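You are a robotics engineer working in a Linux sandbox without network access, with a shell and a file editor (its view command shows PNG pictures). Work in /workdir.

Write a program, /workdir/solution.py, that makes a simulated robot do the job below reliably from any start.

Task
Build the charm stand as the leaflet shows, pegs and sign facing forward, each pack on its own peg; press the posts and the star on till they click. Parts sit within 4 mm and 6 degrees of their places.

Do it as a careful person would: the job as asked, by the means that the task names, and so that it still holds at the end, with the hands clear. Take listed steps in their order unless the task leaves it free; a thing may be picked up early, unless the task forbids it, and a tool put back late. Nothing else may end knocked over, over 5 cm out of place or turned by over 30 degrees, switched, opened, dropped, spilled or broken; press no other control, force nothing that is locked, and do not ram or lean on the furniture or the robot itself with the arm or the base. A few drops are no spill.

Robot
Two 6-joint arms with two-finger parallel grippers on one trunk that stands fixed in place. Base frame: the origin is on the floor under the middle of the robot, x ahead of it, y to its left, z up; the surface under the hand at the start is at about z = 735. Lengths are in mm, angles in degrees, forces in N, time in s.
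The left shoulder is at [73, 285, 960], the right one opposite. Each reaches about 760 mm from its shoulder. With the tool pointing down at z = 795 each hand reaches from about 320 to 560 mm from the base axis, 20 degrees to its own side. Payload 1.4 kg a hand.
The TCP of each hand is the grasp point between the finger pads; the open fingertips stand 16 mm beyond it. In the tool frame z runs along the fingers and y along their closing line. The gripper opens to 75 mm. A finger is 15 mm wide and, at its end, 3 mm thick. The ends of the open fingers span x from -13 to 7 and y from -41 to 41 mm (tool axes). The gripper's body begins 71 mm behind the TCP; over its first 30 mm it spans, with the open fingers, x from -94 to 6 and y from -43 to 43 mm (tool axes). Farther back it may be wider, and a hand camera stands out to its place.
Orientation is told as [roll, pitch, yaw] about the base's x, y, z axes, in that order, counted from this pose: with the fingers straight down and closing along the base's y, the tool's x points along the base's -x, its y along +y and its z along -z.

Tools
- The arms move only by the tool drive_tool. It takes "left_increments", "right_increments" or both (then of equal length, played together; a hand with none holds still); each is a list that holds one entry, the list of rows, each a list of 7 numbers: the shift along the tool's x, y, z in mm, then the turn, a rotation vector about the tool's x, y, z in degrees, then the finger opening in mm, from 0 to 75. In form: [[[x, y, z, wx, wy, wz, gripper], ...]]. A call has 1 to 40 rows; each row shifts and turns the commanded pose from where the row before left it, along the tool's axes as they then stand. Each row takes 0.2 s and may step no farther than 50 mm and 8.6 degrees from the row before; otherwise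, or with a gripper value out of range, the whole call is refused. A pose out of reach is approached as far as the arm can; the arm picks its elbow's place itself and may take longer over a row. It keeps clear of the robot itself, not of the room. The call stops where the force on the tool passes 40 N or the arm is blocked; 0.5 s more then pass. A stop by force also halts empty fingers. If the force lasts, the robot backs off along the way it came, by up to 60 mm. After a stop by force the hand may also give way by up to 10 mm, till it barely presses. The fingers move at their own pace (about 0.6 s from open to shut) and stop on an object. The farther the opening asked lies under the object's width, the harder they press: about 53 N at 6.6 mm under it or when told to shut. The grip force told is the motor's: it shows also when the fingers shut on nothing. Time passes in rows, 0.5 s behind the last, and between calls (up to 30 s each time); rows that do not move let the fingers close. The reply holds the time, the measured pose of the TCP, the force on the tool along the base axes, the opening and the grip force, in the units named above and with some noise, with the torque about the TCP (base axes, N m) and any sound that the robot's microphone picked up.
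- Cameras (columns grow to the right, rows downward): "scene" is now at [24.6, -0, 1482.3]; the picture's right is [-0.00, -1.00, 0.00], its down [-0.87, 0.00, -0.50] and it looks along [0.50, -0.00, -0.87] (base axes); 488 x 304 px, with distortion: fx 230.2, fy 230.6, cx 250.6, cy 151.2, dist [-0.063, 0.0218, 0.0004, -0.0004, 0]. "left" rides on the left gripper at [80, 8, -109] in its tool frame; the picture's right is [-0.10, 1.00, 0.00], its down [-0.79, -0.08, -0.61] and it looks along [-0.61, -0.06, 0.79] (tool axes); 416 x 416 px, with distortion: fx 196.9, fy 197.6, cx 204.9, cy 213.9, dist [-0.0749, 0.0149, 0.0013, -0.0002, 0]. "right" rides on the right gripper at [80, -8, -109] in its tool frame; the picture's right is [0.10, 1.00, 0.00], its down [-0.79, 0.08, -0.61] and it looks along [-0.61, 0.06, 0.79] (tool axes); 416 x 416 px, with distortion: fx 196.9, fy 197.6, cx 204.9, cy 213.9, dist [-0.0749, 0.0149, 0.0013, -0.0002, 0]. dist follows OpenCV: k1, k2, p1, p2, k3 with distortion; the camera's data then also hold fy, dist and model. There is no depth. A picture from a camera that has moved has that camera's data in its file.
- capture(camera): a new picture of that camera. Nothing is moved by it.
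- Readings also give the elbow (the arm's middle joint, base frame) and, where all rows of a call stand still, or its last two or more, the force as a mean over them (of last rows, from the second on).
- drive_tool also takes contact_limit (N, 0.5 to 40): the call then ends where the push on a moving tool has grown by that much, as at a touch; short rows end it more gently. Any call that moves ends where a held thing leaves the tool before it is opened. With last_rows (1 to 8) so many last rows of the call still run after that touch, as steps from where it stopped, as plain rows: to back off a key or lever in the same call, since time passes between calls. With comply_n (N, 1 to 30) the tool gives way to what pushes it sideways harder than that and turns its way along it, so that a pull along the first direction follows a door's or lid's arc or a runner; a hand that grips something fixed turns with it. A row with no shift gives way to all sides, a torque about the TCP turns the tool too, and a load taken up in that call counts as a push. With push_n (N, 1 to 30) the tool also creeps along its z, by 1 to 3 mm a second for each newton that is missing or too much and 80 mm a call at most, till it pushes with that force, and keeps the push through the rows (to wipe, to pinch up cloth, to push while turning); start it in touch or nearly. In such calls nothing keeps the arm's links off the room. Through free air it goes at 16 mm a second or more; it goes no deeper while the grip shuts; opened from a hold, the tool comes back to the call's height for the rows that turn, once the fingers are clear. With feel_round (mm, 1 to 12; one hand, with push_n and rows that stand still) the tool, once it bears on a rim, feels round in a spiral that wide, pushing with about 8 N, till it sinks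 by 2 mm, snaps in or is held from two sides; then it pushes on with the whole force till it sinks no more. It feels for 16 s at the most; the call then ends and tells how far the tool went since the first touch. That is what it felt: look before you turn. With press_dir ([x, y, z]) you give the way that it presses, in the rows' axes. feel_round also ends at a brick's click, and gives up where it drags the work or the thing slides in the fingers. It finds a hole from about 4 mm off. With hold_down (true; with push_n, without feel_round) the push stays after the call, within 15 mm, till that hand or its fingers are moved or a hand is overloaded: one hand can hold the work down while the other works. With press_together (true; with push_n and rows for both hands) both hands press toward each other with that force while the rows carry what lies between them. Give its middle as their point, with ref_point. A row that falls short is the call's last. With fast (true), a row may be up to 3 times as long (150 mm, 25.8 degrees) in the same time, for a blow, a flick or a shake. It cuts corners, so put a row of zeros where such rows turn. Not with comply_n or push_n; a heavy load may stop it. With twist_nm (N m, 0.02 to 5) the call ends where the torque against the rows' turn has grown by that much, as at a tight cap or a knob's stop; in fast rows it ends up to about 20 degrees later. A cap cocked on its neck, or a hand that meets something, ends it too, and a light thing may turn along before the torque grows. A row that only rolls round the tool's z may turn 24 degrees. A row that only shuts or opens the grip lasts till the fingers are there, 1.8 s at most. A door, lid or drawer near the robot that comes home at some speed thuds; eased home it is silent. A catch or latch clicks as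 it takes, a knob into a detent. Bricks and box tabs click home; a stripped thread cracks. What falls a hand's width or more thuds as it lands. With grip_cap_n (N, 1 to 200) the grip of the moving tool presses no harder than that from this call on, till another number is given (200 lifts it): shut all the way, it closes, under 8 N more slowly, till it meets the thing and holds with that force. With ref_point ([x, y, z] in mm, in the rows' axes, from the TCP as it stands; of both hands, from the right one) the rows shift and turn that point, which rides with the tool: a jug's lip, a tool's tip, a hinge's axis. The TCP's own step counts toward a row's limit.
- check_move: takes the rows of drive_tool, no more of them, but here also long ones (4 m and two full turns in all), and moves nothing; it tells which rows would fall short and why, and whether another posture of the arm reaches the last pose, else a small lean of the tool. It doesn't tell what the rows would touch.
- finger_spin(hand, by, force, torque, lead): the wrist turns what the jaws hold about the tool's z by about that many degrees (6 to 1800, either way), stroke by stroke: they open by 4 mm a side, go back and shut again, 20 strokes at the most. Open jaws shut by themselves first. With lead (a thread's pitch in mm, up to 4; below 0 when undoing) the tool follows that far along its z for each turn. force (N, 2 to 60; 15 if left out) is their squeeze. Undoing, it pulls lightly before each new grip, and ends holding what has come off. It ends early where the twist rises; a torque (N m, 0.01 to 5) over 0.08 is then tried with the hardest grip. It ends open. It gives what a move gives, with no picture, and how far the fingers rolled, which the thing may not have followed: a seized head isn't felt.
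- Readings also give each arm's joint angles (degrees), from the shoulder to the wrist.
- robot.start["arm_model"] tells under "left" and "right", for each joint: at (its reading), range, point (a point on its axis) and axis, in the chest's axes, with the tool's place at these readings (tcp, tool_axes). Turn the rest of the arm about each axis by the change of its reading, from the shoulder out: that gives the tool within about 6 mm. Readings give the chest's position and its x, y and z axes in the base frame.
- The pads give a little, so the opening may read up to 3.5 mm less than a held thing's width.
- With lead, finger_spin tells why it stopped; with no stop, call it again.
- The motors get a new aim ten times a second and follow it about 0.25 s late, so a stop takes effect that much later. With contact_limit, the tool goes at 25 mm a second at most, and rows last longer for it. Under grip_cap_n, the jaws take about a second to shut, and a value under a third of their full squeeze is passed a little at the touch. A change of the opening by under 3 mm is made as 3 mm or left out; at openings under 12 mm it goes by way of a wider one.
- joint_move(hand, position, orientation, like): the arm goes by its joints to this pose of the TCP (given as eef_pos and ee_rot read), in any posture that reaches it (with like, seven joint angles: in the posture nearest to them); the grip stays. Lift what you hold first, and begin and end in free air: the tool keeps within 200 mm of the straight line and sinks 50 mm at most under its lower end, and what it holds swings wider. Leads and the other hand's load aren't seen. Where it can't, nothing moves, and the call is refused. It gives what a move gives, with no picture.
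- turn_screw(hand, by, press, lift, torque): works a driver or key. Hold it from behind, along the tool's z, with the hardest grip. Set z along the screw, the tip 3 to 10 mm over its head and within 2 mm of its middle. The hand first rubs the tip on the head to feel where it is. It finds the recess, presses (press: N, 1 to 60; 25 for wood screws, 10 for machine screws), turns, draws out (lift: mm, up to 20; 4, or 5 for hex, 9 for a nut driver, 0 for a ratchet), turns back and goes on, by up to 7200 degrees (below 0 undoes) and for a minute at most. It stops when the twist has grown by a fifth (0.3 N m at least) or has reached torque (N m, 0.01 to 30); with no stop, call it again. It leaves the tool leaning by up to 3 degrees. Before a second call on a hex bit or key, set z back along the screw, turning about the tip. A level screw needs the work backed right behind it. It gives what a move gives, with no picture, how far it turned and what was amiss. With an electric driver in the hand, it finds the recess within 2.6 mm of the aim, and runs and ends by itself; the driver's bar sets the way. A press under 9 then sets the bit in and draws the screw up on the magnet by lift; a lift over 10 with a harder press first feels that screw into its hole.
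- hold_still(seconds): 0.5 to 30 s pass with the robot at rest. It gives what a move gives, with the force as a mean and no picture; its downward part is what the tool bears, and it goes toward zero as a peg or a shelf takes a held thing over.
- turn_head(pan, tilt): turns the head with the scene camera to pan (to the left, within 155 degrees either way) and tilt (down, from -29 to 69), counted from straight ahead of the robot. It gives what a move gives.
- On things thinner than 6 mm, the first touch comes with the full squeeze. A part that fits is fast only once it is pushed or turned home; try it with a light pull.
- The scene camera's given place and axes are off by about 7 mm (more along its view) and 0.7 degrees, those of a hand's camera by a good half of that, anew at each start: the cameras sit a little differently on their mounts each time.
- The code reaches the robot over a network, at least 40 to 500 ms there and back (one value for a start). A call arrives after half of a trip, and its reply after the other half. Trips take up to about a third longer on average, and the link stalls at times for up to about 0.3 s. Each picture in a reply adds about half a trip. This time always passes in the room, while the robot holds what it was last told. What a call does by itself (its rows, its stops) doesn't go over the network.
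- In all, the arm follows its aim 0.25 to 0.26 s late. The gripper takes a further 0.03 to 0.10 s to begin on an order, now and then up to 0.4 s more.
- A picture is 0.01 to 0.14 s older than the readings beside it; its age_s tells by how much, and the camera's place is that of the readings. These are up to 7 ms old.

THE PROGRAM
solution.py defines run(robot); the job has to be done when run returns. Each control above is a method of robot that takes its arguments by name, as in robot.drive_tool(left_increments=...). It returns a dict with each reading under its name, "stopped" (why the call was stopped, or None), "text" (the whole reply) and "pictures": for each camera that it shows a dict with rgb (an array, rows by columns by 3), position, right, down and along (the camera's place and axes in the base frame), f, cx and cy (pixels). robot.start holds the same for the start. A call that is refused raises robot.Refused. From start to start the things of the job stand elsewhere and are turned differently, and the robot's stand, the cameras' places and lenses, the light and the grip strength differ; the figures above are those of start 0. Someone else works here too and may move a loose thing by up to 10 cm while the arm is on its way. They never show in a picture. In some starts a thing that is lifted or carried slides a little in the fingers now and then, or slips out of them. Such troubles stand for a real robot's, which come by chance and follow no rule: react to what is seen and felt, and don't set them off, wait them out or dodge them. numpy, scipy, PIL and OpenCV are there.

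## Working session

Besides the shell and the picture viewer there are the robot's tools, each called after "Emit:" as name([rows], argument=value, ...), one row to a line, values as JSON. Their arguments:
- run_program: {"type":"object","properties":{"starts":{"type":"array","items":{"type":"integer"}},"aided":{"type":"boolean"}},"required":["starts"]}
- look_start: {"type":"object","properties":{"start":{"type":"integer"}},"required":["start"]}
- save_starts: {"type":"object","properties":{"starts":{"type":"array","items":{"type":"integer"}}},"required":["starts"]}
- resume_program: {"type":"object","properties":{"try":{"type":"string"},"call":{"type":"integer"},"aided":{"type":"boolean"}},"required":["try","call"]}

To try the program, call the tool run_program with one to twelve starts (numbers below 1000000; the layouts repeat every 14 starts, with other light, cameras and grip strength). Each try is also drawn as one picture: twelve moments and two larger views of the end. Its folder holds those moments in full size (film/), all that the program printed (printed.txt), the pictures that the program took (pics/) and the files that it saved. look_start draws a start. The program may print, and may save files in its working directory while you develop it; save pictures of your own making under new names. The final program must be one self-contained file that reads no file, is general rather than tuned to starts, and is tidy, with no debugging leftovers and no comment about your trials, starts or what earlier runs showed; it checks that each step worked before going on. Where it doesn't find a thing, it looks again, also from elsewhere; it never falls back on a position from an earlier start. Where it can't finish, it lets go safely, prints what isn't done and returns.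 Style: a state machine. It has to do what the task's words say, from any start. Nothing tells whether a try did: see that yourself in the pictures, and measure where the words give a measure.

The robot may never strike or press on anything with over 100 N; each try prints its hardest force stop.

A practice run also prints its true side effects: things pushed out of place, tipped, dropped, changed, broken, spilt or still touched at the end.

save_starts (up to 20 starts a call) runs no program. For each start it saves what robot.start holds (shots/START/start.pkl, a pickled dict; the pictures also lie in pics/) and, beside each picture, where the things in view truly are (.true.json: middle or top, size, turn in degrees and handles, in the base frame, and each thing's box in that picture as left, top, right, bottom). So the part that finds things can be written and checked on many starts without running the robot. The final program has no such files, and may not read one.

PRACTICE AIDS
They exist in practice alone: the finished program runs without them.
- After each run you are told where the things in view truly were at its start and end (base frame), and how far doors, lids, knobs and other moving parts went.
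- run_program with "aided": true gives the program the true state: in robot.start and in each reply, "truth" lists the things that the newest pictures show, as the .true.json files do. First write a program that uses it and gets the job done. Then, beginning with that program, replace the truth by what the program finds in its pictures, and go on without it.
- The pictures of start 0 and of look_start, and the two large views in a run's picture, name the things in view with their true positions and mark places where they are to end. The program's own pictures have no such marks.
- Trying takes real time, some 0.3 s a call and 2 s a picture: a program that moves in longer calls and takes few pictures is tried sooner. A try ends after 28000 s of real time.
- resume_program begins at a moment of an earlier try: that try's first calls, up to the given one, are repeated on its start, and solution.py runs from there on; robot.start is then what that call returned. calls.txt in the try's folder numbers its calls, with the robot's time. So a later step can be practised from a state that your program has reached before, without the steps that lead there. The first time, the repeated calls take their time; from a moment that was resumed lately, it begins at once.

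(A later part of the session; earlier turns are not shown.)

```bash
cd /workdir && cat src/f_job.py
```

```text
from e_plan import *  # dev


# ---------------------------------------------------------------- the stand

Seat = namedtuple('Seat', 'kind colour tier y')
PACK_ROWS = ('red', 'yellow', 'blue'), ('pink', 'purple', 'green')
STEPS = [step for tier, row in enumerate(PACK_ROWS) for step in (
    [Seat('post', 'wood', tier, y) for y in (STUD_APART, -STUD_APART)],
    [Seat('rail', 'white', tier, 0)],
    [Seat('pack', colour, tier, y) for colour, y in zip(row, (PEG_APART, 0, -PEG_APART))])]
STEPS += [[Seat('sign', 'teal', 1, 0)], [Seat('star', 'gold', 1, 0)]]
SEATS = [seat for step in STEPS for seat in step]

PACK_FORWARD, PACK_DROP = 30.5, HOLE_TOP - PEG_RADIUS * 2 ** 0.5 - PEG_HEIGHT
PACK_LIFT = 4.5  # this high over its hanging place, a pack has the peg in the middle of its hole

# How a part goes on: how far it slides, the points that have to meet and how closely,
# how well it then sits, and how far off it may stay if it doesn't go home.
Joint = namedtuple('Joint', 'depth points within play slack')
HOLES = np.array([(0, STUD_APART, 0), (0, -STUD_APART, 0)])
BASE, EYE = np.zeros((1, 3)), np.array([(PACK_DROP + PEG_HEIGHT - PACK_LIFT) * Z])
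JOINTS = {'post': Joint(14, BASE, 0.8, spread(0.15, 0.1), spread((0.4, 0.4, 3), (2, 2, 0.5))),
          'rail': Joint(28, HOLES, 0.8, spread(0.4, (0.1, 2, 0.15)), spread((0.3, 0.3, 6), (3, 3, 0.1))),
          'pack': Joint(-PEG_TIP - PACK_FORWARD, EYE, 1.5, spread(1.5, 1.5), spread((5, 1, 1), (3, 3, 5))),
          'sign': Joint(14, HOLES, 0.8, spread(0.4, (0.1, 1, 0.15)), spread((0.3, 0.3, 6), (3, 3, 0.1))),
          'star': Joint(8, BASE, 0.5, spread(0.3, (0.3, 0.3, 2)), spread((0.3, 0.3, 3), (3, 3, 6)))}
SNAPPED = {'post': (0.15, 0.1), 'star': (0.8, 2)}  # how closely the parts that click then sit
TOPS = {'post': POST_TOP, 'sign': SIGN_TOP, 'star': 38.5}

FACING_YAWS = {'foot': range(-40, 41, 8), 'leaflet': range(-30, 31, 6), 'sign': range(-88, 89, 8),
               'rail': range(-88, 89, 8), 'pack': range(-90, 90, 15), 'post': range(-45, 45, 15),
               'star': range(-30, 31, 30)}
VIEWS = [(True, 20, -20), (True, 30, -85), (False, 30, -50), (True, 55, 0), (True, 5, 40), (False, 45, 0)]  # near hand?, pitch, yaw
SWEEP = [np.array((x, y, TABLE)) for x in (380, 580) for y in (0, -200, 200, -420, 420)]


def seat_on_foot(seat):
    """A part's place on the finished stand, in the foot's frame."""
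    rail = FOOT_TOP + seat.tier * (POST_SHOULDER + RAIL_TOP) + POST_SHOULDER
    z = {'post': rail - POST_SHOULDER, 'rail': rail, 'pack': rail - PACK_DROP, 'sign': rail + RAIL_TOP,
         'star': rail + RAIL_TOP + SIGN_TOP}[seat.kind]
    return pose((STUD_BACK - PACK_FORWARD * (seat.kind == 'pack'), seat.y, z))


def on_table(points):
    return (points[:, 0] > 150) & (points[:, 0] < 900) & (abs(points[:, 1]) < 660)


def around(middle):
    return lambda points: on_table(points) & (np.linalg.norm((points - middle)[:, :2], axis=1) < 170)


def takes(seat, part):
    return (seat.kind, seat.colour) == (part.kind, part.colour)


def last_step(part):
    return max(index for index, step in enumerate(STEPS) if any(takes(seat, part) for seat in step))


def describe(seat):
    side = {1: 'left ', 0: '', -1: 'right '}[int(np.sign(seat.y))]
    name = {'pack': f'{seat.colour} pack', 'sign': 'sign', 'star': 'star'}
    return name.get(seat.kind, f'{("lower", "upper")[seat.tier]} {side}{seat.kind}')


# ---------------------------------------------------------------- the job

Move = namedtuple('Move', 'part seat take leave')
MOST_SETBACKS, MOST_MOVES, MOST_PECKS = 30, 80, 14
KEEP_OUT = 130  # other parts this near may hinder a hand


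class Job:
    """The state machine: each state is a method that returns the next one."""

    def __init__(self, robot):
        self.robot = robot
        self.foot = Part('foot', 'wood')
        order = ['sign', 'rail', 'pack', 'post', 'star']
        self.parts = [self.foot, Part('leaflet', 'white')] + sorted(
            (Part(seat.kind, seat.colour) for seat in SEATS), key=lambda part: order.index(part.kind))
        self.belief = Belief(self.parts)
        self.planner = Planner(self.belief)
        self.sounds = Sounds()
        self.arms = {hand: Arm(robot, self.belief, hand, self.sounds) for hand in SIDES}
        self.move = self.escape = self.helper = None
        self.within_reach = set()
        self.setbacks = self.moves = self.tries = 0
        self.snaps_before = 0  # the count of snaps when the held part was taken
        self.mends = Counter()
        self.free = 0.0  # what the working arm seems to bear when it touches nothing

    @property
    def built(self):
        return {part.seat: part for part in self.parts if part.seat}

    @property
    def arm(self):
        return self.arms[self.move.take.hand]

    def step(self):
        """The number of the first step that isn't done."""
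        return next((index for index, step in enumerate(STEPS) if not set(step) <= set(self.built)), len(STEPS))

    def missing(self):
        return [part for part in self.parts if part.local is None and part.kind != 'leaflet']

    def unclicked(self):
        """Whether a post or the star on the stand has not clicked, or has popped out since."""
        return self.sounds.snaps - self.sounds.pops < sum(seat.kind in SNAPPED for seat in self.built)

    def clicked(self):
        """Whether the part of this move has clicked home; it must not be pulled at then."""
        return self.move.seat and self.move.part.kind in SNAPPED and self.sounds.snaps > self.snaps_before

    # -- looking

    def slid(self, part, shift, turn):
        return {part: level_doubt(part, self.belief.where(part), shift, turn)} if part.local is not None else {}

    def look(self, camera, jumps=None, fingers=False):
        """Takes a picture and follows the parts in it; one that has left its place is sought near by, or lost."""
        belief, jumps = self.belief, jumps or {}
        reply = self.robot.capture(camera=camera)
        self.sounds.hear(reply)
        picture = belief.prepare(reply['pictures'][camera], camera)
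        note_before(self, picture, jumps)  # dev
        if fingers:
            belief.fit_fingers(picture)
        belief.track_all(picture, jumps)
        note_picture(self, picture)  # dev
        for part in belief.known():
            if self.gone(part, picture, part in jumps):
                if part is self.foot:
                    self.seek(picture, part, around(belief.middle(part)))
                elif part.fallen or not self.seek(picture, part, around(belief.middle(part)), 0.75):
                    self.lose(part)
        return picture

    def gone(self, part, picture, watched):
        """Whether a part that can fall or be moved fails to show where it should."""
        fit, far = part.fit, np.linalg.norm(self.belief.middle(part) - picture.pose[:3, 3]) > 450
        if fit is None or fit.share < (0.3 if part is self.foot else 0.6) or far and picture.camera != 'scene':
            return False
        shows = part.plain(fit) or convincing(fit) and (far or part.carrier is not None)
        part.misses = 0 if shows else part.misses + 1
        movable = part.carrier is None or part.seat and part.kind in ('pack', 'star')
        return movable and not shows and (watched or fit.colour < 0.12 or part.misses > 2)

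    def lose(self, part):
        note('LOST', part)  # dev
        self.belief.forget(part)

    def seek(self, picture, part, inside=on_table, least=0.55):
        """Seeks a part that stands upright on the table, and takes it into the belief if it shows that well."""
        fit, at = self.belief.find(picture, part, FACING_YAWS[part.kind], inside)
        note('seek', part, fit and (fit.edges, fit.colour, fit.share), at)  # dev
        if not convincing(fit) or fit.edges < least:
            return False
        self.belief.put(part, None, at, level_doubt(part, at, 30, 5))
        if part.kind != 'leaflet':
            self.belief.absorb_found(picture, part, fit)
        part.seat, part.fit = None, fit
        self.within_reach = set() if part is self.foot else self.within_reach - {part}
        return True

    def inspect(self, part, target, patience):
        """Looks for a part round a point from one side after another, till the pictures agree on how it lies."""
        belief, pictures, evidence = self.belief, [], 0
        leads = [(self.goal(seat), spread(2, 3)) for seat in self.open_seats(part)]
        for near, pitch, yaw in VIEWS:
            hand = 'left' if (target[1] > 0) == near else 'right'
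            if not self.view(hand, target, pitch, yaw * SIDES[hand], 250):
                continue
            pictures.append(self.look(hand))
            if part is self.foot:
                return self.seek(pictures[0], part)
            for leaning in (False, True):
                leads += belief.leads(pictures[-1], part, around(target), leaning)
            at, fits = belief.locate(part, pictures, leads)
            evidence = sum(fit.share * min(fit.edges / 0.8, 1) ** 3 for fit in fits if convincing(fit) and part.plain(fit))
            note('inspect', part, at is not None and (place(at, part.body.centre), at[2, :3]), evidence, *[fit[2:] for fit in fits])  # dev
            if evidence > 1.4 or evidence < 0.15 and len(pictures) >= patience:
                break
            if evidence > 0.15:
                target = place(at, part.body.centre)
        if evidence > 0.55:
            self.adopt(part, at)
        return evidence > 0.55

    def open_seats(self, part):
        """The seats of the step at hand, or of earlier ones, that wait for such a part."""
        steps = STEPS[:self.step() + 1] if self.foot.local is not None else []
        return [seat for step in steps for seat in step if takes(seat, part) and seat not in self.built]

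    def adopt(self, part, at):
        """Takes a part that was found anew into the belief, on its seat if it is there."""
        if part.kind == 'sign' and at[:3, 1] @ (Y if part.last is None else part.last[:3, 1]) < 0:
            at = at @ pose(turn=180 * Z)
        if at[2, 2] < 0.95:  # of the poses that look alike, take the one that is nearest to those in TOPPLES
            at = min((at @ pose(turn=angle * Z) for angle in SYMMETRIES.get(part.kind, [0])), key=lambda at: 2 * at[2, 0] - at[2, 1])
        self.belief.put(part, None, at, spread(1.5, 2))
        self.within_reach.discard(part)
        part.fallen = part.fallen or at[2, 2] < 0.95
        for seat, angle in itertools.product(self.open_seats(part), SYMMETRIES.get(part.kind, [0])):
            distance, turn = apart(at @ pose(turn=angle * Z), self.goal(seat))
            if distance < 15 and turn < 20:
                part.local = at @ pose(turn=angle * Z)
                self.belief.hand_over(part, self.foot)
                part.seat = seat if self.sits(part, seat) else None

    def find_in_hand(self):
        """Finds the held part in the fingers, where it may have slid, and the stand, which may have been pushed."""
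        part, _, take, _ = self.move
        for shift, turn, aslant in ((4, 6, 1.2), (12, 25, 4), (8, 12, 12)):
            in_grip = doubt_along(inv(part.local), (shift, aslant / 2.4, shift), (aslant, turn, aslant))
            self.look(take.hand, {part: in_grip, **self.slid(self.foot, 10, 4)})
            if part.plain(part.fit) and part.fit.edges > 0.65:
                break
        return part.plain(part.fit)

    def look_at_work(self):
        if not self.find_in_hand():
            raise Setback(f'the {self.move.part} does not show in the hand')
        stand = self.foot.fit
        if self.move.seat and stand is not None and stand.share > 0.12 and stand.edges < 0.5:
            raise Setback('the stand is not where it was')
        if self.helper:
            self.look(self.helper)

    def call_helper(self):
        """Brings the other hand's camera to see the work from the side: one camera judges distance poorly."""
        hand = other_hand(self.move.take.hand)
        yaws = [yaw_of(self.arm.tool @ inv(FINGERS_DOWN)) + turn for turn in (-90, 90)]
        target = place(self.target(), JOINTS[self.move.part.kind].points[-(hand == 'right')] + 10 * Z)
        if not self.helper and self.view(hand, target, 40, min(yaws, key=lambda yaw: abs(yaw + 45 * SIDES[hand])), 240):
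            self.helper = hand

    # -- going places

    def go(self, hand, tool, short=0):
        """Takes a hand to a pose, or till it is `short` of it, with the other hand out of the way; tells whether it moved."""
        arm = self.arms[hand]
        if not any(part.carrier == other_hand(hand) for part in self.parts):
            self.park(other_hand(hand))
        path = self.planner.route(hand, tool, max(arm.asked, arm.opening))
        if short:
            path = refined(np.vstack([arm.joints, path]))
            far = np.linalg.norm(self.belief.posture(hand, path).tool[:, :3, 3] - tool[:3, 3], axis=1) > short
            path = path[1:np.flatnonzero(np.r_[True, far])[-1]]
        if len(path):
            arm.follow(path)
        return len(path) > 0

    def park(self, hand):
        arm, self.helper = self.arms[hand], None
        if abs(arm.joints - inverse(hand, PARKED[hand])[0]).max() > 12:
            arm.follow(self.planner.route(hand, PARKED[hand], arm.opening))

    def view(self, hand, target, pitch, yaw, distance=320):
        """Takes a hand to where its camera sees a point past the fingers; tells whether there was such a place."""
        options = sorted(itertools.product((0, 12, -12, 25, 38), (0, 20, -20, 40, -40), (0, 70)),
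                         key=lambda option: abs(option[0]) + abs(option[1]) / 2 + option[2] / 5)
        obstacles = self.planner.obstacles()
        if any(part.carrier == other_hand(hand) for part in self.parts):
            obstacles += self.planner.arm_obstacles(other_hand(hand))
        for more_pitch, more_yaw, farther in options:
            turn = pose(target, (yaw + more_yaw) * Z) @ pose(turn=-(pitch + more_pitch) * Y) @ FINGERS_DOWN
            tool = turn @ pose(-CAMERA_MOUNTS[hand][:3, 3] - unit(np.array([-0.3, 0, 0.95])) * (distance + farther))
            if (self.planner.room(hand, tool)[0] > 6 and self.planner.headroom(hand, tool) > OVER_ALL - 20
                    and self.planner.clearance(hand, tool[None], 75, obstacles, 45) >= 45):
                self.arms[hand].asked = 75
                self.go(hand, tool)
                return True
        return False

    # -- places

    def goal(self, seat):
        """Where a part is to go: by the part that it hangs or sits on, or else by the foot."""
        mate = {'pack': Seat('rail', 'white', seat.tier, 0), 'star': Seat('sign', 'teal', 1, 0)}.get(seat.kind)
        if mate not in self.built:
            return self.belief.where(self.foot) @ seat_on_foot(seat)
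        at = self.belief.where(self.built[mate]) @ inv(seat_on_foot(mate)) @ seat_on_foot(seat)
        if seat.kind == 'pack':
            peg = (PACK_DROP + PEG_HEIGHT) * Z
< truncated lines 289-520 >
...  return self.abandon

    def shut_fingers(self):
        part, _, take, _ = self.move
        self.escape = self.arm.tool
        self.arm.approach(self.belief.where(part) @ take.grip.tool, np.zeros(3), -unit(take.back), 1.2, 1.5)
        self.arm.set_fingers(0)
        note('closed', self.arm.opening)  # dev

    def grasp(self):
        part, _, take, _ = self.move
        belief, arm = self.belief, self.arm
        way = self.spot_of(part).way
        self.shut_fingers()
        if not take.grip.width - 4 < arm.opening < take.grip.width + 3:
            self.lose(part)
            raise Setback(f'the fingers missed the {part}')
        self.snaps_before = self.sounds.snaps
        belief.hand_over(part, take.hand)
        belief.loosen(part, doubt_along(take.grip.tool, (0.7, 2, 0.7), (2, 1, 2)))
        belief.tie(part, take.hand, inv(take.grip.tool), (50, 0.7, 50), (1.5, 50, 1.5), take.grip.tool)
        self.escape = pose(way) @ arm.tool
        arm.shift(way[2] * Z)
        if way[:2].any():
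            arm.slide(self.escape)
        return self.carry

    def carry(self):
        """Takes the part to where its last straight way begins, and checks that the grip still suits the goal."""
        part, seat, take, leave = self.move
        for short in (100, 0):
            self.escape = None
            if not self.go(take.hand, self.tool_for(self.way(part.kind) if seat else LIFT), short) and short:
                continue
            self.escape = self.arm.tool
            self.belief.loosen(part, doubt_along(inv(part.local), (0.4, 0.2, 0.4), (0.3, 0.6, 0.3)))
            self.look_at_work()
            for planned, true in ((leave.grip.tool, inv(part.local)), (leave.at, self.target())):
                distance, angle = apart(planned, true)
                if distance > 6 or angle > 4:
                    return self.rethink
        return self.set_down if seat is None else self.hang if part.kind == 'pack' else self.fit_on

    def rethink(self):
        """Plans anew for the held part, with the grip as it truly is."""
        part, seat, take, _ = self.move
        take = take._replace(grip=take.grip._replace(tool=inv(part.local)))
        self.moves += 1
        leave = None
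        if seat and self.moves < MOST_MOVES:
            spot = self.spot_for(seat, part)
            options = (self.planner.access(take.hand, part, take.grip, spot._replace(at=at)) for at in alike(part, spot.at))
            leave = min(filter(None, options), key=lambda access: access.cost, default=None)
        if leave is None:
            option = self.moves < MOST_MOVES + 3 and self.relay(part, last_step(part), take)
            if not option:
                return self.abandon
            seat, leave = None, option[0].leave
        self.move = Move(part, seat, take, leave)
        note('rethink', part, seat, leave)  # dev
        return self.carry

    def line_up(self, offset, way):
        """Brings the held part along `way` to its goal, shifted by `offset`, till a picture agrees."""
        part = self.move.part
        points, within = JOINTS[part.kind].points, JOINTS[part.kind].within
        for attempt in range(5):
            self.arm.approach(self.tool_for(offset), place(part.local, points), way, 0.6 * within, 1.0 + within / 3)
            self.look_at_work()
            miss = self.misfit() - offset
            aside = np.linalg.norm(miss - np.outer(miss @ way, way), axis=1).max()
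            note('line_up', miss.ravel(), twist_between(self.target(), self.belief.where(part))[3:] / DEG)  # dev
            if aside < within * (1 + attempt / 4) and apart(self.target(), self.belief.where(part))[1] < 3:
                return
        raise Setback(f'the {part} does not line up')

    def lower(self, height, load, stride):
        """Lowers the held part till it is that high over its goal or the arm bears that load; returns its height."""
        part = self.move.part
        middle = JOINTS[part.kind].points.mean(0)
        floor = place(self.target(), middle)[2]
        return self.arm.sink(place(part.local, middle), floor + height, load, stride) - floor

    def fit_on(self):
        """Starts a post, a rail, the sign or the star on what it fits; from a rim it lifts and tries a little aside."""
        part, arm = self.move.part, self.arm
        depth = JOINTS[part.kind].depth
        for peck in range(MOST_PECKS):
            if peck == (part.kind != 'star'):
                self.call_helper()
            self.line_up(turns_about(Z, [137.5 * peck])[0] @ X * 0.45 * max(peck - 1, 0) ** 0.5 + (depth + 3) * Z, -Z)
            self.free = arm.bearing
            over = self.lower(depth - 4, self.free + 3 + peck / 5, 5)
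            self.belief.loosen(self.foot, self.slid(self.foot, 0.7, 0.2)[self.foot])
            self.belief.loosen(part, doubt_along(inv(part.local), (0.3, 0.1, 0.3), (0.2, 0.6, 0.2)))
            note('peck', peck, over - depth, arm.bearing - self.free, self.misfit().ravel())  # dev
            if over + GIVE * max(arm.bearing - self.free, 0) < depth - 3:
                return self.press_on if part.kind in SNAPPED else self.slide_on
            arm.step((depth + 8 - over) * Z)
        raise Setback(f'the {part} does not go on')

    def slide_on(self):
        """Lowers a rail or the sign along the tenons, once a picture shows that both its ends are on them."""
        part = self.move.part
        self.look_at_work()
        note('started', self.misfit().ravel())  # dev
        if self.misfit()[:, 2].max() > JOINTS[part.kind].depth - 2:
            raise Setback(f'one end of the {part} does not go on')
        self.lower(1, self.free + 4.5, 5)
        note('slid', self.misfit().ravel(), self.arm.bearing - self.free)  # dev
        return self.let_go

    def press_on(self):
        """Lowers a post or the star till it meets its catch, and presses till it clicks, unless the grip is too flat."""
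        part, snaps = self.move.part, self.sounds.snaps
        self.lower(2, self.free + 5, 4)
        self.lower(-3, self.free + 4, 1.5)
        if self.sounds.snaps == snaps and self.arm.tool[2, 2] < -0.55:
            self.arm.press(part.local[:3, 3], self.free)
        return self.let_go

    def hang(self):
        """Threads a pack onto its peg and lowers it."""
        part, seat, _, _ = self.move
        arm, depth = self.arm, JOINTS['pack'].depth
        peg = self.belief.where(self.built[Seat('rail', 'white', seat.tier, 0)])[:3, 0]
        self.line_up(PACK_LIFT * Z - (depth + 5) * peg, peg)
        arm.shift((depth - 7) * peg, 2)
        self.belief.loosen(self.foot, self.slid(self.foot, 1.5, 0.5)[self.foot])
        self.look_at_work()
        note('threaded', self.misfit().ravel())  # dev
        if self.misfit()[0] @ peg < -depth + 5:
            raise Setback(f'the {part} is not on its peg')
        arm.approach(self.tool_for(2 * Z), place(part.local, JOINTS['pack'].points), peg, 1.3, 2.5, 1.0, 6)
        note('hung', self.misfit().ravel())  # dev
        return self.let_go

    def set_down(self):
        part, arm = self.move.part, self.arm
        arm.approach(self.tool_for(4 * Z), place(part.local, JOINTS[part.kind].points), -Z, 2.0, 1.2)
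        self.lower(-0.5, arm.bearing + 4, 2)
        return self.let_go

    def let_go(self):
        part, seat, take, leave = self.move
        belief, arm = self.belief, self.arm
        at, goal = belief.where(part), seat and self.goal(seat)
        arm.set_fingers(leave.opening)
        belief.let_wander(take.hand, 0.7)
        if seat:
            belief.put(part, self.foot, inv(belief.where(self.foot)) @ goal, JOINTS[part.kind].play + spread(0.5, 0.3))
            belief.loosen(self.foot, self.slid(self.foot, 2, 0.7)[self.foot])
            for other in self.built.values():
                if other.kind in ('rail', 'pack') and other.seat.tier == seat.tier - (part.kind == 'post'):
                    belief.loosen(other, JOINTS[other.kind].play / 2)
        else:
            at = level(part.body, at, leave.at)
            belief.put(part, None, at, level_doubt(part, at, 2, 3))
            self.within_reach.add(part)
        self.escape = pose(leave.back) @ arm.tool
        arm.slide(self.escape, 2)
        return self.check

    def check(self):
        """Looks whether the part sits where it was let go, and again from elsewhere if it doesn't seem to."""
        part, seat, take, _ = self.move
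        self.escape = None
        if seat is None:
            self.look(take.hand, self.slid(part, 5, 8))
            return self.choose
        if self.clicked():
            self.belief.tie(part, self.foot, seat_on_foot(seat), *SNAPPED[part.kind])
            self.look(take.hand, self.slid(self.foot, 10, 4))
            part.seat = seat
            return self.choose
        self.look(take.hand, {part: JOINTS[part.kind].slack, **self.slid(self.foot, 10, 4)})
        if not (part.plain(part.fit) and self.sits(part, seat, 2.8)):
            hand = other_hand(take.hand)
            if self.view(hand, self.belief.middle(part), 35, -45 * SIDES[hand], 240) or self.view(
                    hand := take.hand, self.belief.middle(part), 35, -45 * SIDES[hand], 240):
                self.look(hand, {part: spread(4, 5), **self.slid(self.foot, 10, 4)})
        if not part.plain(part.fit):
            self.lose(part)
        elif self.sits(part, seat):
            part.seat = seat
        return self.choose

    def sits(self, part, seat, within=3.7):
        points = np.r_[JOINTS[part.kind].points, [part.body.centre]]
        miss = np.linalg.norm(place(part.local, points) - place(seat_on_foot(seat), points), axis=1).max()
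        note('sits', part, miss, part.local[:3, 3] - seat_on_foot(seat)[:3, 3], twist_between(seat_on_foot(seat), part.local)[3:] / DEG)  # dev
        return miss < within and apart(part.local, seat_on_foot(seat))[1] < 5.5

    # -- states: troubles and the end

    def recover(self):
        """Backs out after a setback, and goes on with what is in the hand or looks over the table."""
        self.setbacks += 1
        if self.move is None:
            return self.choose
        (part, seat, take, leave), arm = self.move, self.arm
        escape, self.escape = self.escape, None
        self.tries += 1
        if part.carrier == take.hand and self.clicked():
            return self.let_go
        if part.carrier == take.hand and arm.opening < max(take.grip.width - 4.5, 1):
            part.fallen = True
            self.lose(part)
        holding = part.carrier == take.hand
        if escape is not None:
            self.planner.failures.append((take.hand, (leave if holding else take).at @ take.grip.tool))
        if not holding and arm.asked < take.grip.width:
            arm.set_fingers(take.opening)
        if escape is not None:
            arm.slide(escape)
        if not holding:
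            return self.check if part.carrier is self.foot and not part.seat else self.choose
        if self.tries > 4:
            return self.abandon
        if self.tries > 2 or self.setbacks >= MOST_SETBACKS:
            self.move = Move(part, None, take, leave)
        self.look('scene', self.slid(self.foot, 10, 4))
        self.find_in_hand()
        return self.rethink

    def mend(self):
        """Presses with the shut fingers on the star and on top of each column of posts, till all have clicked."""
        self.mends[self.sounds.pops, len(self.built)] += 1
        tops = {}
        for seat in sorted(self.built, key=SEATS.index):
            for y in {'post': [seat.y], 'sign': [STUD_APART, -STUD_APART], 'star': [0]}.get(seat.kind, []):
                tops[y] = place(seat_on_foot(seat), (0, y - seat.y, TOPS[seat.kind]))
        for top in reversed(tops.values()):
            if self.unclicked():
                self.press_at(top)
        return self.choose

    def press_at(self, top):
        found = self.planner.poke(place(self.belief.where(self.foot), top))
        if found is None:
            return
        hand, turn = found
        arm, tips = self.arms[hand], FINGERTIPS

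        def tool(over):
            return pose(place(self.belief.where(self.foot), top) + over * Z) @ turn @ pose(-tips)

        self.go(hand, tool(30))
        arm.set_fingers(0)
        self.look(hand, self.slid(self.foot, 10, 4))
        arm.approach(tool(7), tips, -Z, 1.0, 2.0)
        free = arm.bearing
        if arm.sink(tips, place(tool(-4), tips)[2], free + 4, 1.5) > place(tool(-3), tips)[2]:
            arm.press(tips, free)
        arm.shift(30 * Z)
        for part in self.built.values():
            self.belief.loosen(part, JOINTS[part.kind].play + spread((0.3, 0.3, 1.5), 0.4))
        self.look(hand, self.slid(self.foot, 10, 4))

    def abandon(self):
        """Lowers what the hand holds, where it is, till it touches, and lets go."""
        part, arm = self.move.part, self.arm
        start, free = arm.tool, arm.bearing
        for _ in range(50):
            lowest = place(self.belief.where(part), part.body.rims)[:, 2].min() - TABLE
            if arm.bearing > free + 7 or min(lowest, self.planner.headroom(arm.hand, arm.tool) - 3) < 1:
                break
            arm.shift(-np.clip(lowest / 3, 2, 6) * Z)
        self.lose(part)
        arm.set_fingers(max(arm.opening + 12, self.move.leave.opening))
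        arm.slide(start)
        if self.escape is not None:
            arm.slide(self.escape)
        return self.choose

    def review(self):
        """Looks at the finished stand from the front; a part that is off its seat is put on again."""
        middle = place(self.belief.where(self.foot), (0, 0, 110))
        for hand, side in SIDES.items():
            if self.view(hand, middle, 35, -25 * side, 300):
                self.look(hand, {**{part: JOINTS[part.kind].slack for part in self.built.values() if part.kind != 'post'}, **self.slid(self.foot, 10, 4)})
                break
        for seat, part in self.built.items():
            if not self.sits(part, seat) and part.kind == 'pack':
                part.seat = None
        return self.finish if len(self.built) == len(SEATS) else self.choose

    def finish(self):
        self.move = None
        for hand in SIDES:
            self.park(hand)

    def run(self):
        state = self.begin
        while state and self.setbacks < MOST_SETBACKS + 5:
            try:
                note('STATE', state.__name__)  # dev
                state = state()
            except (Setback, self.robot.Refused) as setback:
                print(f'Setback: {setback}.')
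                note('SETBACK', setback)  # dev
                state = self.recover
        left = [describe(seat) for seat in SEATS if seat not in self.built or not self.sits(self.built[seat], seat)]
        print('Not done: ' + ', '.join(left) + '.' if left else 'The stand is built.')


def run(robot):
    robot = start_notes(robot)  # dev
    try:  # dev
        Job(robot).run()
    finally:  # dev
        end_notes()  # dev
```

```bash
cd /workdir && sed -n 286,525p src/f_job.py
```

```text
        at = self.belief.where(self.built[mate]) @ inv(seat_on_foot(mate)) @ seat_on_foot(seat)
        if seat.kind == 'pack':
            peg = (PACK_DROP + PEG_HEIGHT) * Z
            return pose(place(at, peg) - peg, yaw_of(at) * Z)
        return at

    def way(self, kind):
        """The straight way by which a part leaves its seat."""
        if kind == 'pack':
            return PACK_LIFT * Z - (JOINTS[kind].depth + 20) * self.belief.where(self.foot)[:3, 0]
        return (JOINTS[kind].depth + 18) * Z

    def spot_of(self, part):
        """Where a part is, and the way by which it comes free: off its seat, up, or out from under something."""
        at, obstacles = self.belief.where(part), self.planner.obstacles(part)
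        if part.carrier and any(takes(seat, part) and apart(seat_on_foot(seat), part.local)[0] < 30 for seat in SEATS):
            return Spot(at, self.way(part.kind), obstacles)
        ahead = self.belief.where(self.foot)[:3, 0]
        ways = [LIFT] + [up * Z + along * ahead for up in (8, 1.5) for along in (-70, 60)]

        def room(way):
            return min(gap(part.body, line(at, pose(way) @ at, 6)[1:], body, other, 0) for body, other in obstacles)

        return Spot(at, LIFT if room(LIFT) > -2 else max(ways, key=room), obstacles)

    def hinders(self, part):
        """Whether a loose part lies on the foot, or so near that it is in the way of the building."""
        stand, at = self.belief.where(self.foot), self.belief.where(part)
        return any(gap(part.body, at, body, stand @ local, 10) < 6
                   for body, local in [(self.foot.body, np.eye(4))] + [(BODIES[seat.kind], seat_on_foot(seat)) for seat in SEATS])

    def spot_for(self, seat, part):
        return Spot(self.goal(seat), self.way(seat.kind), self.planner.obstacles(part), seat.kind != 'pack')

    def obstacles_at(self, index, part):
        """What will stand round a part when the step of that number comes."""
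        foot = self.belief.where(self.foot)
        used = [other for other in self.belief.known() if other.loose and last_step(other) < index]
        return self.planner.obstacles(part, *used) + [(BODIES[seat.kind], foot @ seat_on_foot(seat))
                                                      for step in STEPS[:index] for seat in step if seat not in self.built]

    def target(self):
        """The held part's goal as it is now believed, turned as the move has it."""
        part, seat, _, leave = self.move
        return min(alike(part, self.goal(seat)), key=lambda at: apart(at, leave.at)[1]) if seat else leave.at

    def tool_for(self, offset):
        return pose(offset) @ self.target() @ inv(self.move.part.local)

    def misfit(self):
        """From the held part's goal to the part, at each point where they have to meet."""
        part = self.move.part
        points = JOINTS[part.kind].points
        return place(self.belief.where(part), points) - place(self.target(), points)

    # -- choosing a move

    def shut_in(self, part):
        """Whether the growing stand will keep the hands from a part, or be hindered by it."""
        if part not in self.within_reach:
            near = gap(part.body, self.belief.where(part), self.foot.body, self.belief.where(self.foot), 150) < 150
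            spot = self.spot_of(part)._replace(obstacles=self.obstacles_at(last_step(part), part))
            if near and (self.hinders(part) or not any(take.cost < 5 for take in self.planner.accesses(part, [spot], 3))):
                return True
            self.within_reach.add(part)
        return False

    def relay(self, part, index, held=None, avoiding=()):
        """A move that sets a part down where it can be taken on to its seat in the step of that number."""
        seat = next(seat for seat in STEPS[index] if takes(seat, part) and seat not in self.built)
        start, later = self.spot_of(part), self.obstacles_at(index, part)
        for goal in [self.spot_for(seat, part)._replace(obstacles=later)] + [None] * bool(held or avoiding):
            plan = self.planner.relay(part, start, goal, [*later, *avoiding], held)
            if plan:
                return Move(part, None, *plan[:2]), plan[2]
        return None

    def rescues(self, pairs, index):
        """Moves that bring out parts of later steps while the stand is still low."""
        for part in self.belief.known():
            if part.loose and last_step(part) > index and all(part is not wanted for _, wanted in pairs) and self.shut_in(part):
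                yield self.relay(part, last_step(part))

    def urgent(self, part, index):
        return part.carrier or part.fallen or self.hinders(part) or last_step(part) > index and self.shut_in(part)

    def seatings(self, pairs, index):
        """Moves that take a part to its seat; if all of those are awkward, also moves that set one down first."""
        pairs = [(seat, part) for seat, part in pairs if not self.blocked(seat, part)]
        options = []
        for seat, part in pairs:
            plan = self.planner.direct(part, self.spot_of(part), self.spot_for(seat, part))
            if plan:
                options.append((Move(part, seat, *plan), plan[0].cost + plan[1].cost))
        if min((cost for _, cost in options), default=np.inf) > MOVE_COST + 3:
            options += [self.relay(part, index) for _, part in pairs]
        return options

    def blocked(self, seat, part):
        """Whether another loose part lies where this one has to pass onto its seat."""
        way = line(self.goal(seat), pose(self.way(seat.kind)) @ self.goal(seat))
        return any(gap(part.body, way, other.body, self.belief.where(other), 5) < 1
                   for other in self.belief.known() if other.loose and other is not part)

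    def clearings(self, pairs, index):
        """Moves that take away the nearest of the loose parts round a part or its seat, if those are what hinders it."""
        belief = self.belief
        for seat, part in pairs:
            spot = self.spot_for(seat, part)
            if not self.blocked(seat, part) and self.planner.accesses(part, [spot], 1):
                spot = self.spot_of(part)
            middle = place(spot.at, part.body.centre)
            ranges = {other: other.body.distance(place(inv(belief.where(other)), middle))
                      for other in belief.known() if other.loose and other is not part}
            near = sorted((other for other in ranges if ranges[other] < KEEP_OUT), key=ranges.get)
            if near and self.planner.accesses(part, [spot._replace(obstacles=self.planner.obstacles(part, *near))], 1):
                zone = Body().block(circle(KEEP_OUT), -250, 100).done(), pose(middle)
                yield next(filter(None, (self.relay(other, last_step(other), avoiding=[zone]) for other in near)), None)

    def tugs(self, pairs, index):
        """Moves that draw a fallen part into the open: to the front of the stand, or round to its side."""
        stand = self.belief.where(self.foot)
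        for part in {part for _, part in pairs if part.fallen}:
            x, y, z = place(inv(stand), self.belief.middle(part))
            toward = (-130, y / 2, z) if x < 50 and abs(y) < 150 else (30, np.copysign(270, y), z)
            plan = self.planner.tug(part, place(stand, toward))
            yield plan and (Move(part, None, *plan), 0)

    # -- states: finding things

    def begin(self):
        self.robot.turn_head(pan=0, tilt=55)
        for hand, arm in self.arms.items():
            arm.follow(inverse(hand, line(arm.told, PARKED[hand], 40)))
            arm.jump(arm.command)
        picture = self.look('scene')
        for part in self.parts:
            self.seek(picture, part)
        note_picture(self, picture)  # dev
        return self.calibrate

    def calibrate(self):
        """Looks at the parts with each hand from several sides, which shows how the arms and cameras truly sit."""
        foot = self.belief.where(self.foot)[:3, 3] if self.foot.local is not None else SWEEP[0]
        for hand, side in SIDES.items():
            places = [self.belief.where(part)[:3, 3] for part in self.belief.known() if part.loose]
            middle = np.mean([at for at in places if side * (at[1] - foot[1]) > 0] or [foot], 0)
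            for target, pitch, yaw in ((foot + 40 * side * Y, 20, -20 * side), ((foot + middle) / 2, 35, -40 * side),
                                       (middle, 15, -75 * side), (middle, 35, 10 * side)):
                if self.view(hand, target, pitch, yaw):
                    picture = self.look(hand, fingers=True)
                    for part in self.missing():
                        self.seek(picture, part)
        return self.choose

    def search(self):
        """Looks for each missing part where the head seems to see it and where it was last, and then all over the table."""
        belief, sought = self.belief, set()
        for hand in SIDES:
            self.park(hand)
        picture = self.look('scene', self.slid(self.foot, 10, 4))
        while part := next((part for part in self.missing() if part not in sought), None):
            sought.add(part)
            glimpse = belief.locate(part, [picture], belief.leads(picture, part, on_table, False))[0]
            likely = [np.minimum(place(at, part.body.centre), (np.inf, np.inf, TABLE + 60)) for at in (glimpse, part.last)
                      if at is not None]
            if not any(self.inspect(part, target, 4) for target in likely) and not any(self.inspect(part, target, 1) for target in SWEEP):
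                print(f'The {part} is not to be seen.')
                self.setbacks += 4
        return self.plan

    def choose(self):
        """Makes sure of what is built and of where the other parts are."""
        self.move, self.escape, self.tries = None, None, 0
        if self.setbacks >= MOST_SETBACKS:
            return self.finish
        self.look('scene', self.slid(self.foot, 10, 4))
        if self.missing():
            return self.search
        return self.mend if self.unclicked() and self.mends[self.sounds.pops, len(self.built)] < 2 else self.plan

    def plan(self):
        """Picks the next move: a part to its seat if that can be done, else one that makes it possible."""
        index = self.step()
        self.moves += 1
        if self.foot.local is None or self.moves > MOST_MOVES:
            return self.finish
        if index == len(STEPS):
            return self.review
        for part in self.belief.known():
            if part.kind in ('pack', 'star') and part.loose and not part.fallen and self.belief.where(part)[0, 0] < 0:
                self.belief.turn_round(part)
        seats = [seat for seat in STEPS[index] if seat not in self.built]
        pairs = [(seat, part) for seat in (seats[:1] if seats[0].kind == 'post' else seats)
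                 for part in self.belief.known() if part.loose and takes(seat, part)]
        urgent = [pair for pair in pairs if self.urgent(pair[1], index)]
        others = [pair for pair in pairs if pair not in urgent]
        for some, moves in [(pairs, self.rescues), *itertools.product((urgent, others), (self.seatings, self.clearings, self.tugs))]:
            options = list(filter(None, moves(some, index)))
            if options:
                self.move = min(options, key=lambda option: option[1])[0]
                note('move', self.move.part, self.move.seat, self.move.take, self.move.leave)  # dev
                return self.reach
        return self.choose if self.missing() else self.finish

    # -- states: one move

    def reach(self):
        """Brings the hand before the part, and looks twice on the way whether it still stands as planned."""
        part, _, take, _ = self.move
        self.arm.asked, known = take.opening, len(self.belief.known())
        for short in (90, 0):
            self.go(take.hand, pose(take.back) @ self.belief.where(part) @ take.grip.tool, short)
            self.look(take.hand, {**self.slid(part, 4, 8), **self.slid(self.foot, 10, 4)})
            if len(self.belief.known()) < known:
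                return self.choose
            distance, angle = apart(self.belief.where(part), take.at)
            if distance > 5 or angle > 6:
                return self.choose
        if not part.plain(part.fit) or part.fit.edges < 0.72 - 0.1 * (part.doubts + (part.kind == 'star')):
            part.doubts += 1
            self.lose(part)
            raise Setback(f'the {part} does not lie as it seemed')
        return self.grasp if any(take.grip is grip for grip in GRIPS[part.kind]) else self.tug

    def tug(self):
        """Pinches a part as it lies, draws it out and puts it down again; it is then looked for anew."""
        part, _, take, leave = self.move
        self.shut_fingers()
        self.planner.failures.append((take.hand, self.arm.tool))
        self.belief.hand_over(part, take.hand)
        self.arm.shift(3 * Z)
        self.arm.shift((leave.at - take.at)[:3, 3] - 3 * Z)
        self.escape = pose(leave.back) @ self.arm.tool
        return self.abandon

    def shut_fingers(self):
        part, _, take, _ = self.move
        self.escape = self.arm.tool
        self.arm.approach(self.belief.where(part) @ take.grip.tool, np.zeros(3), -unit(take.back), 1.2, 1.5)
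```

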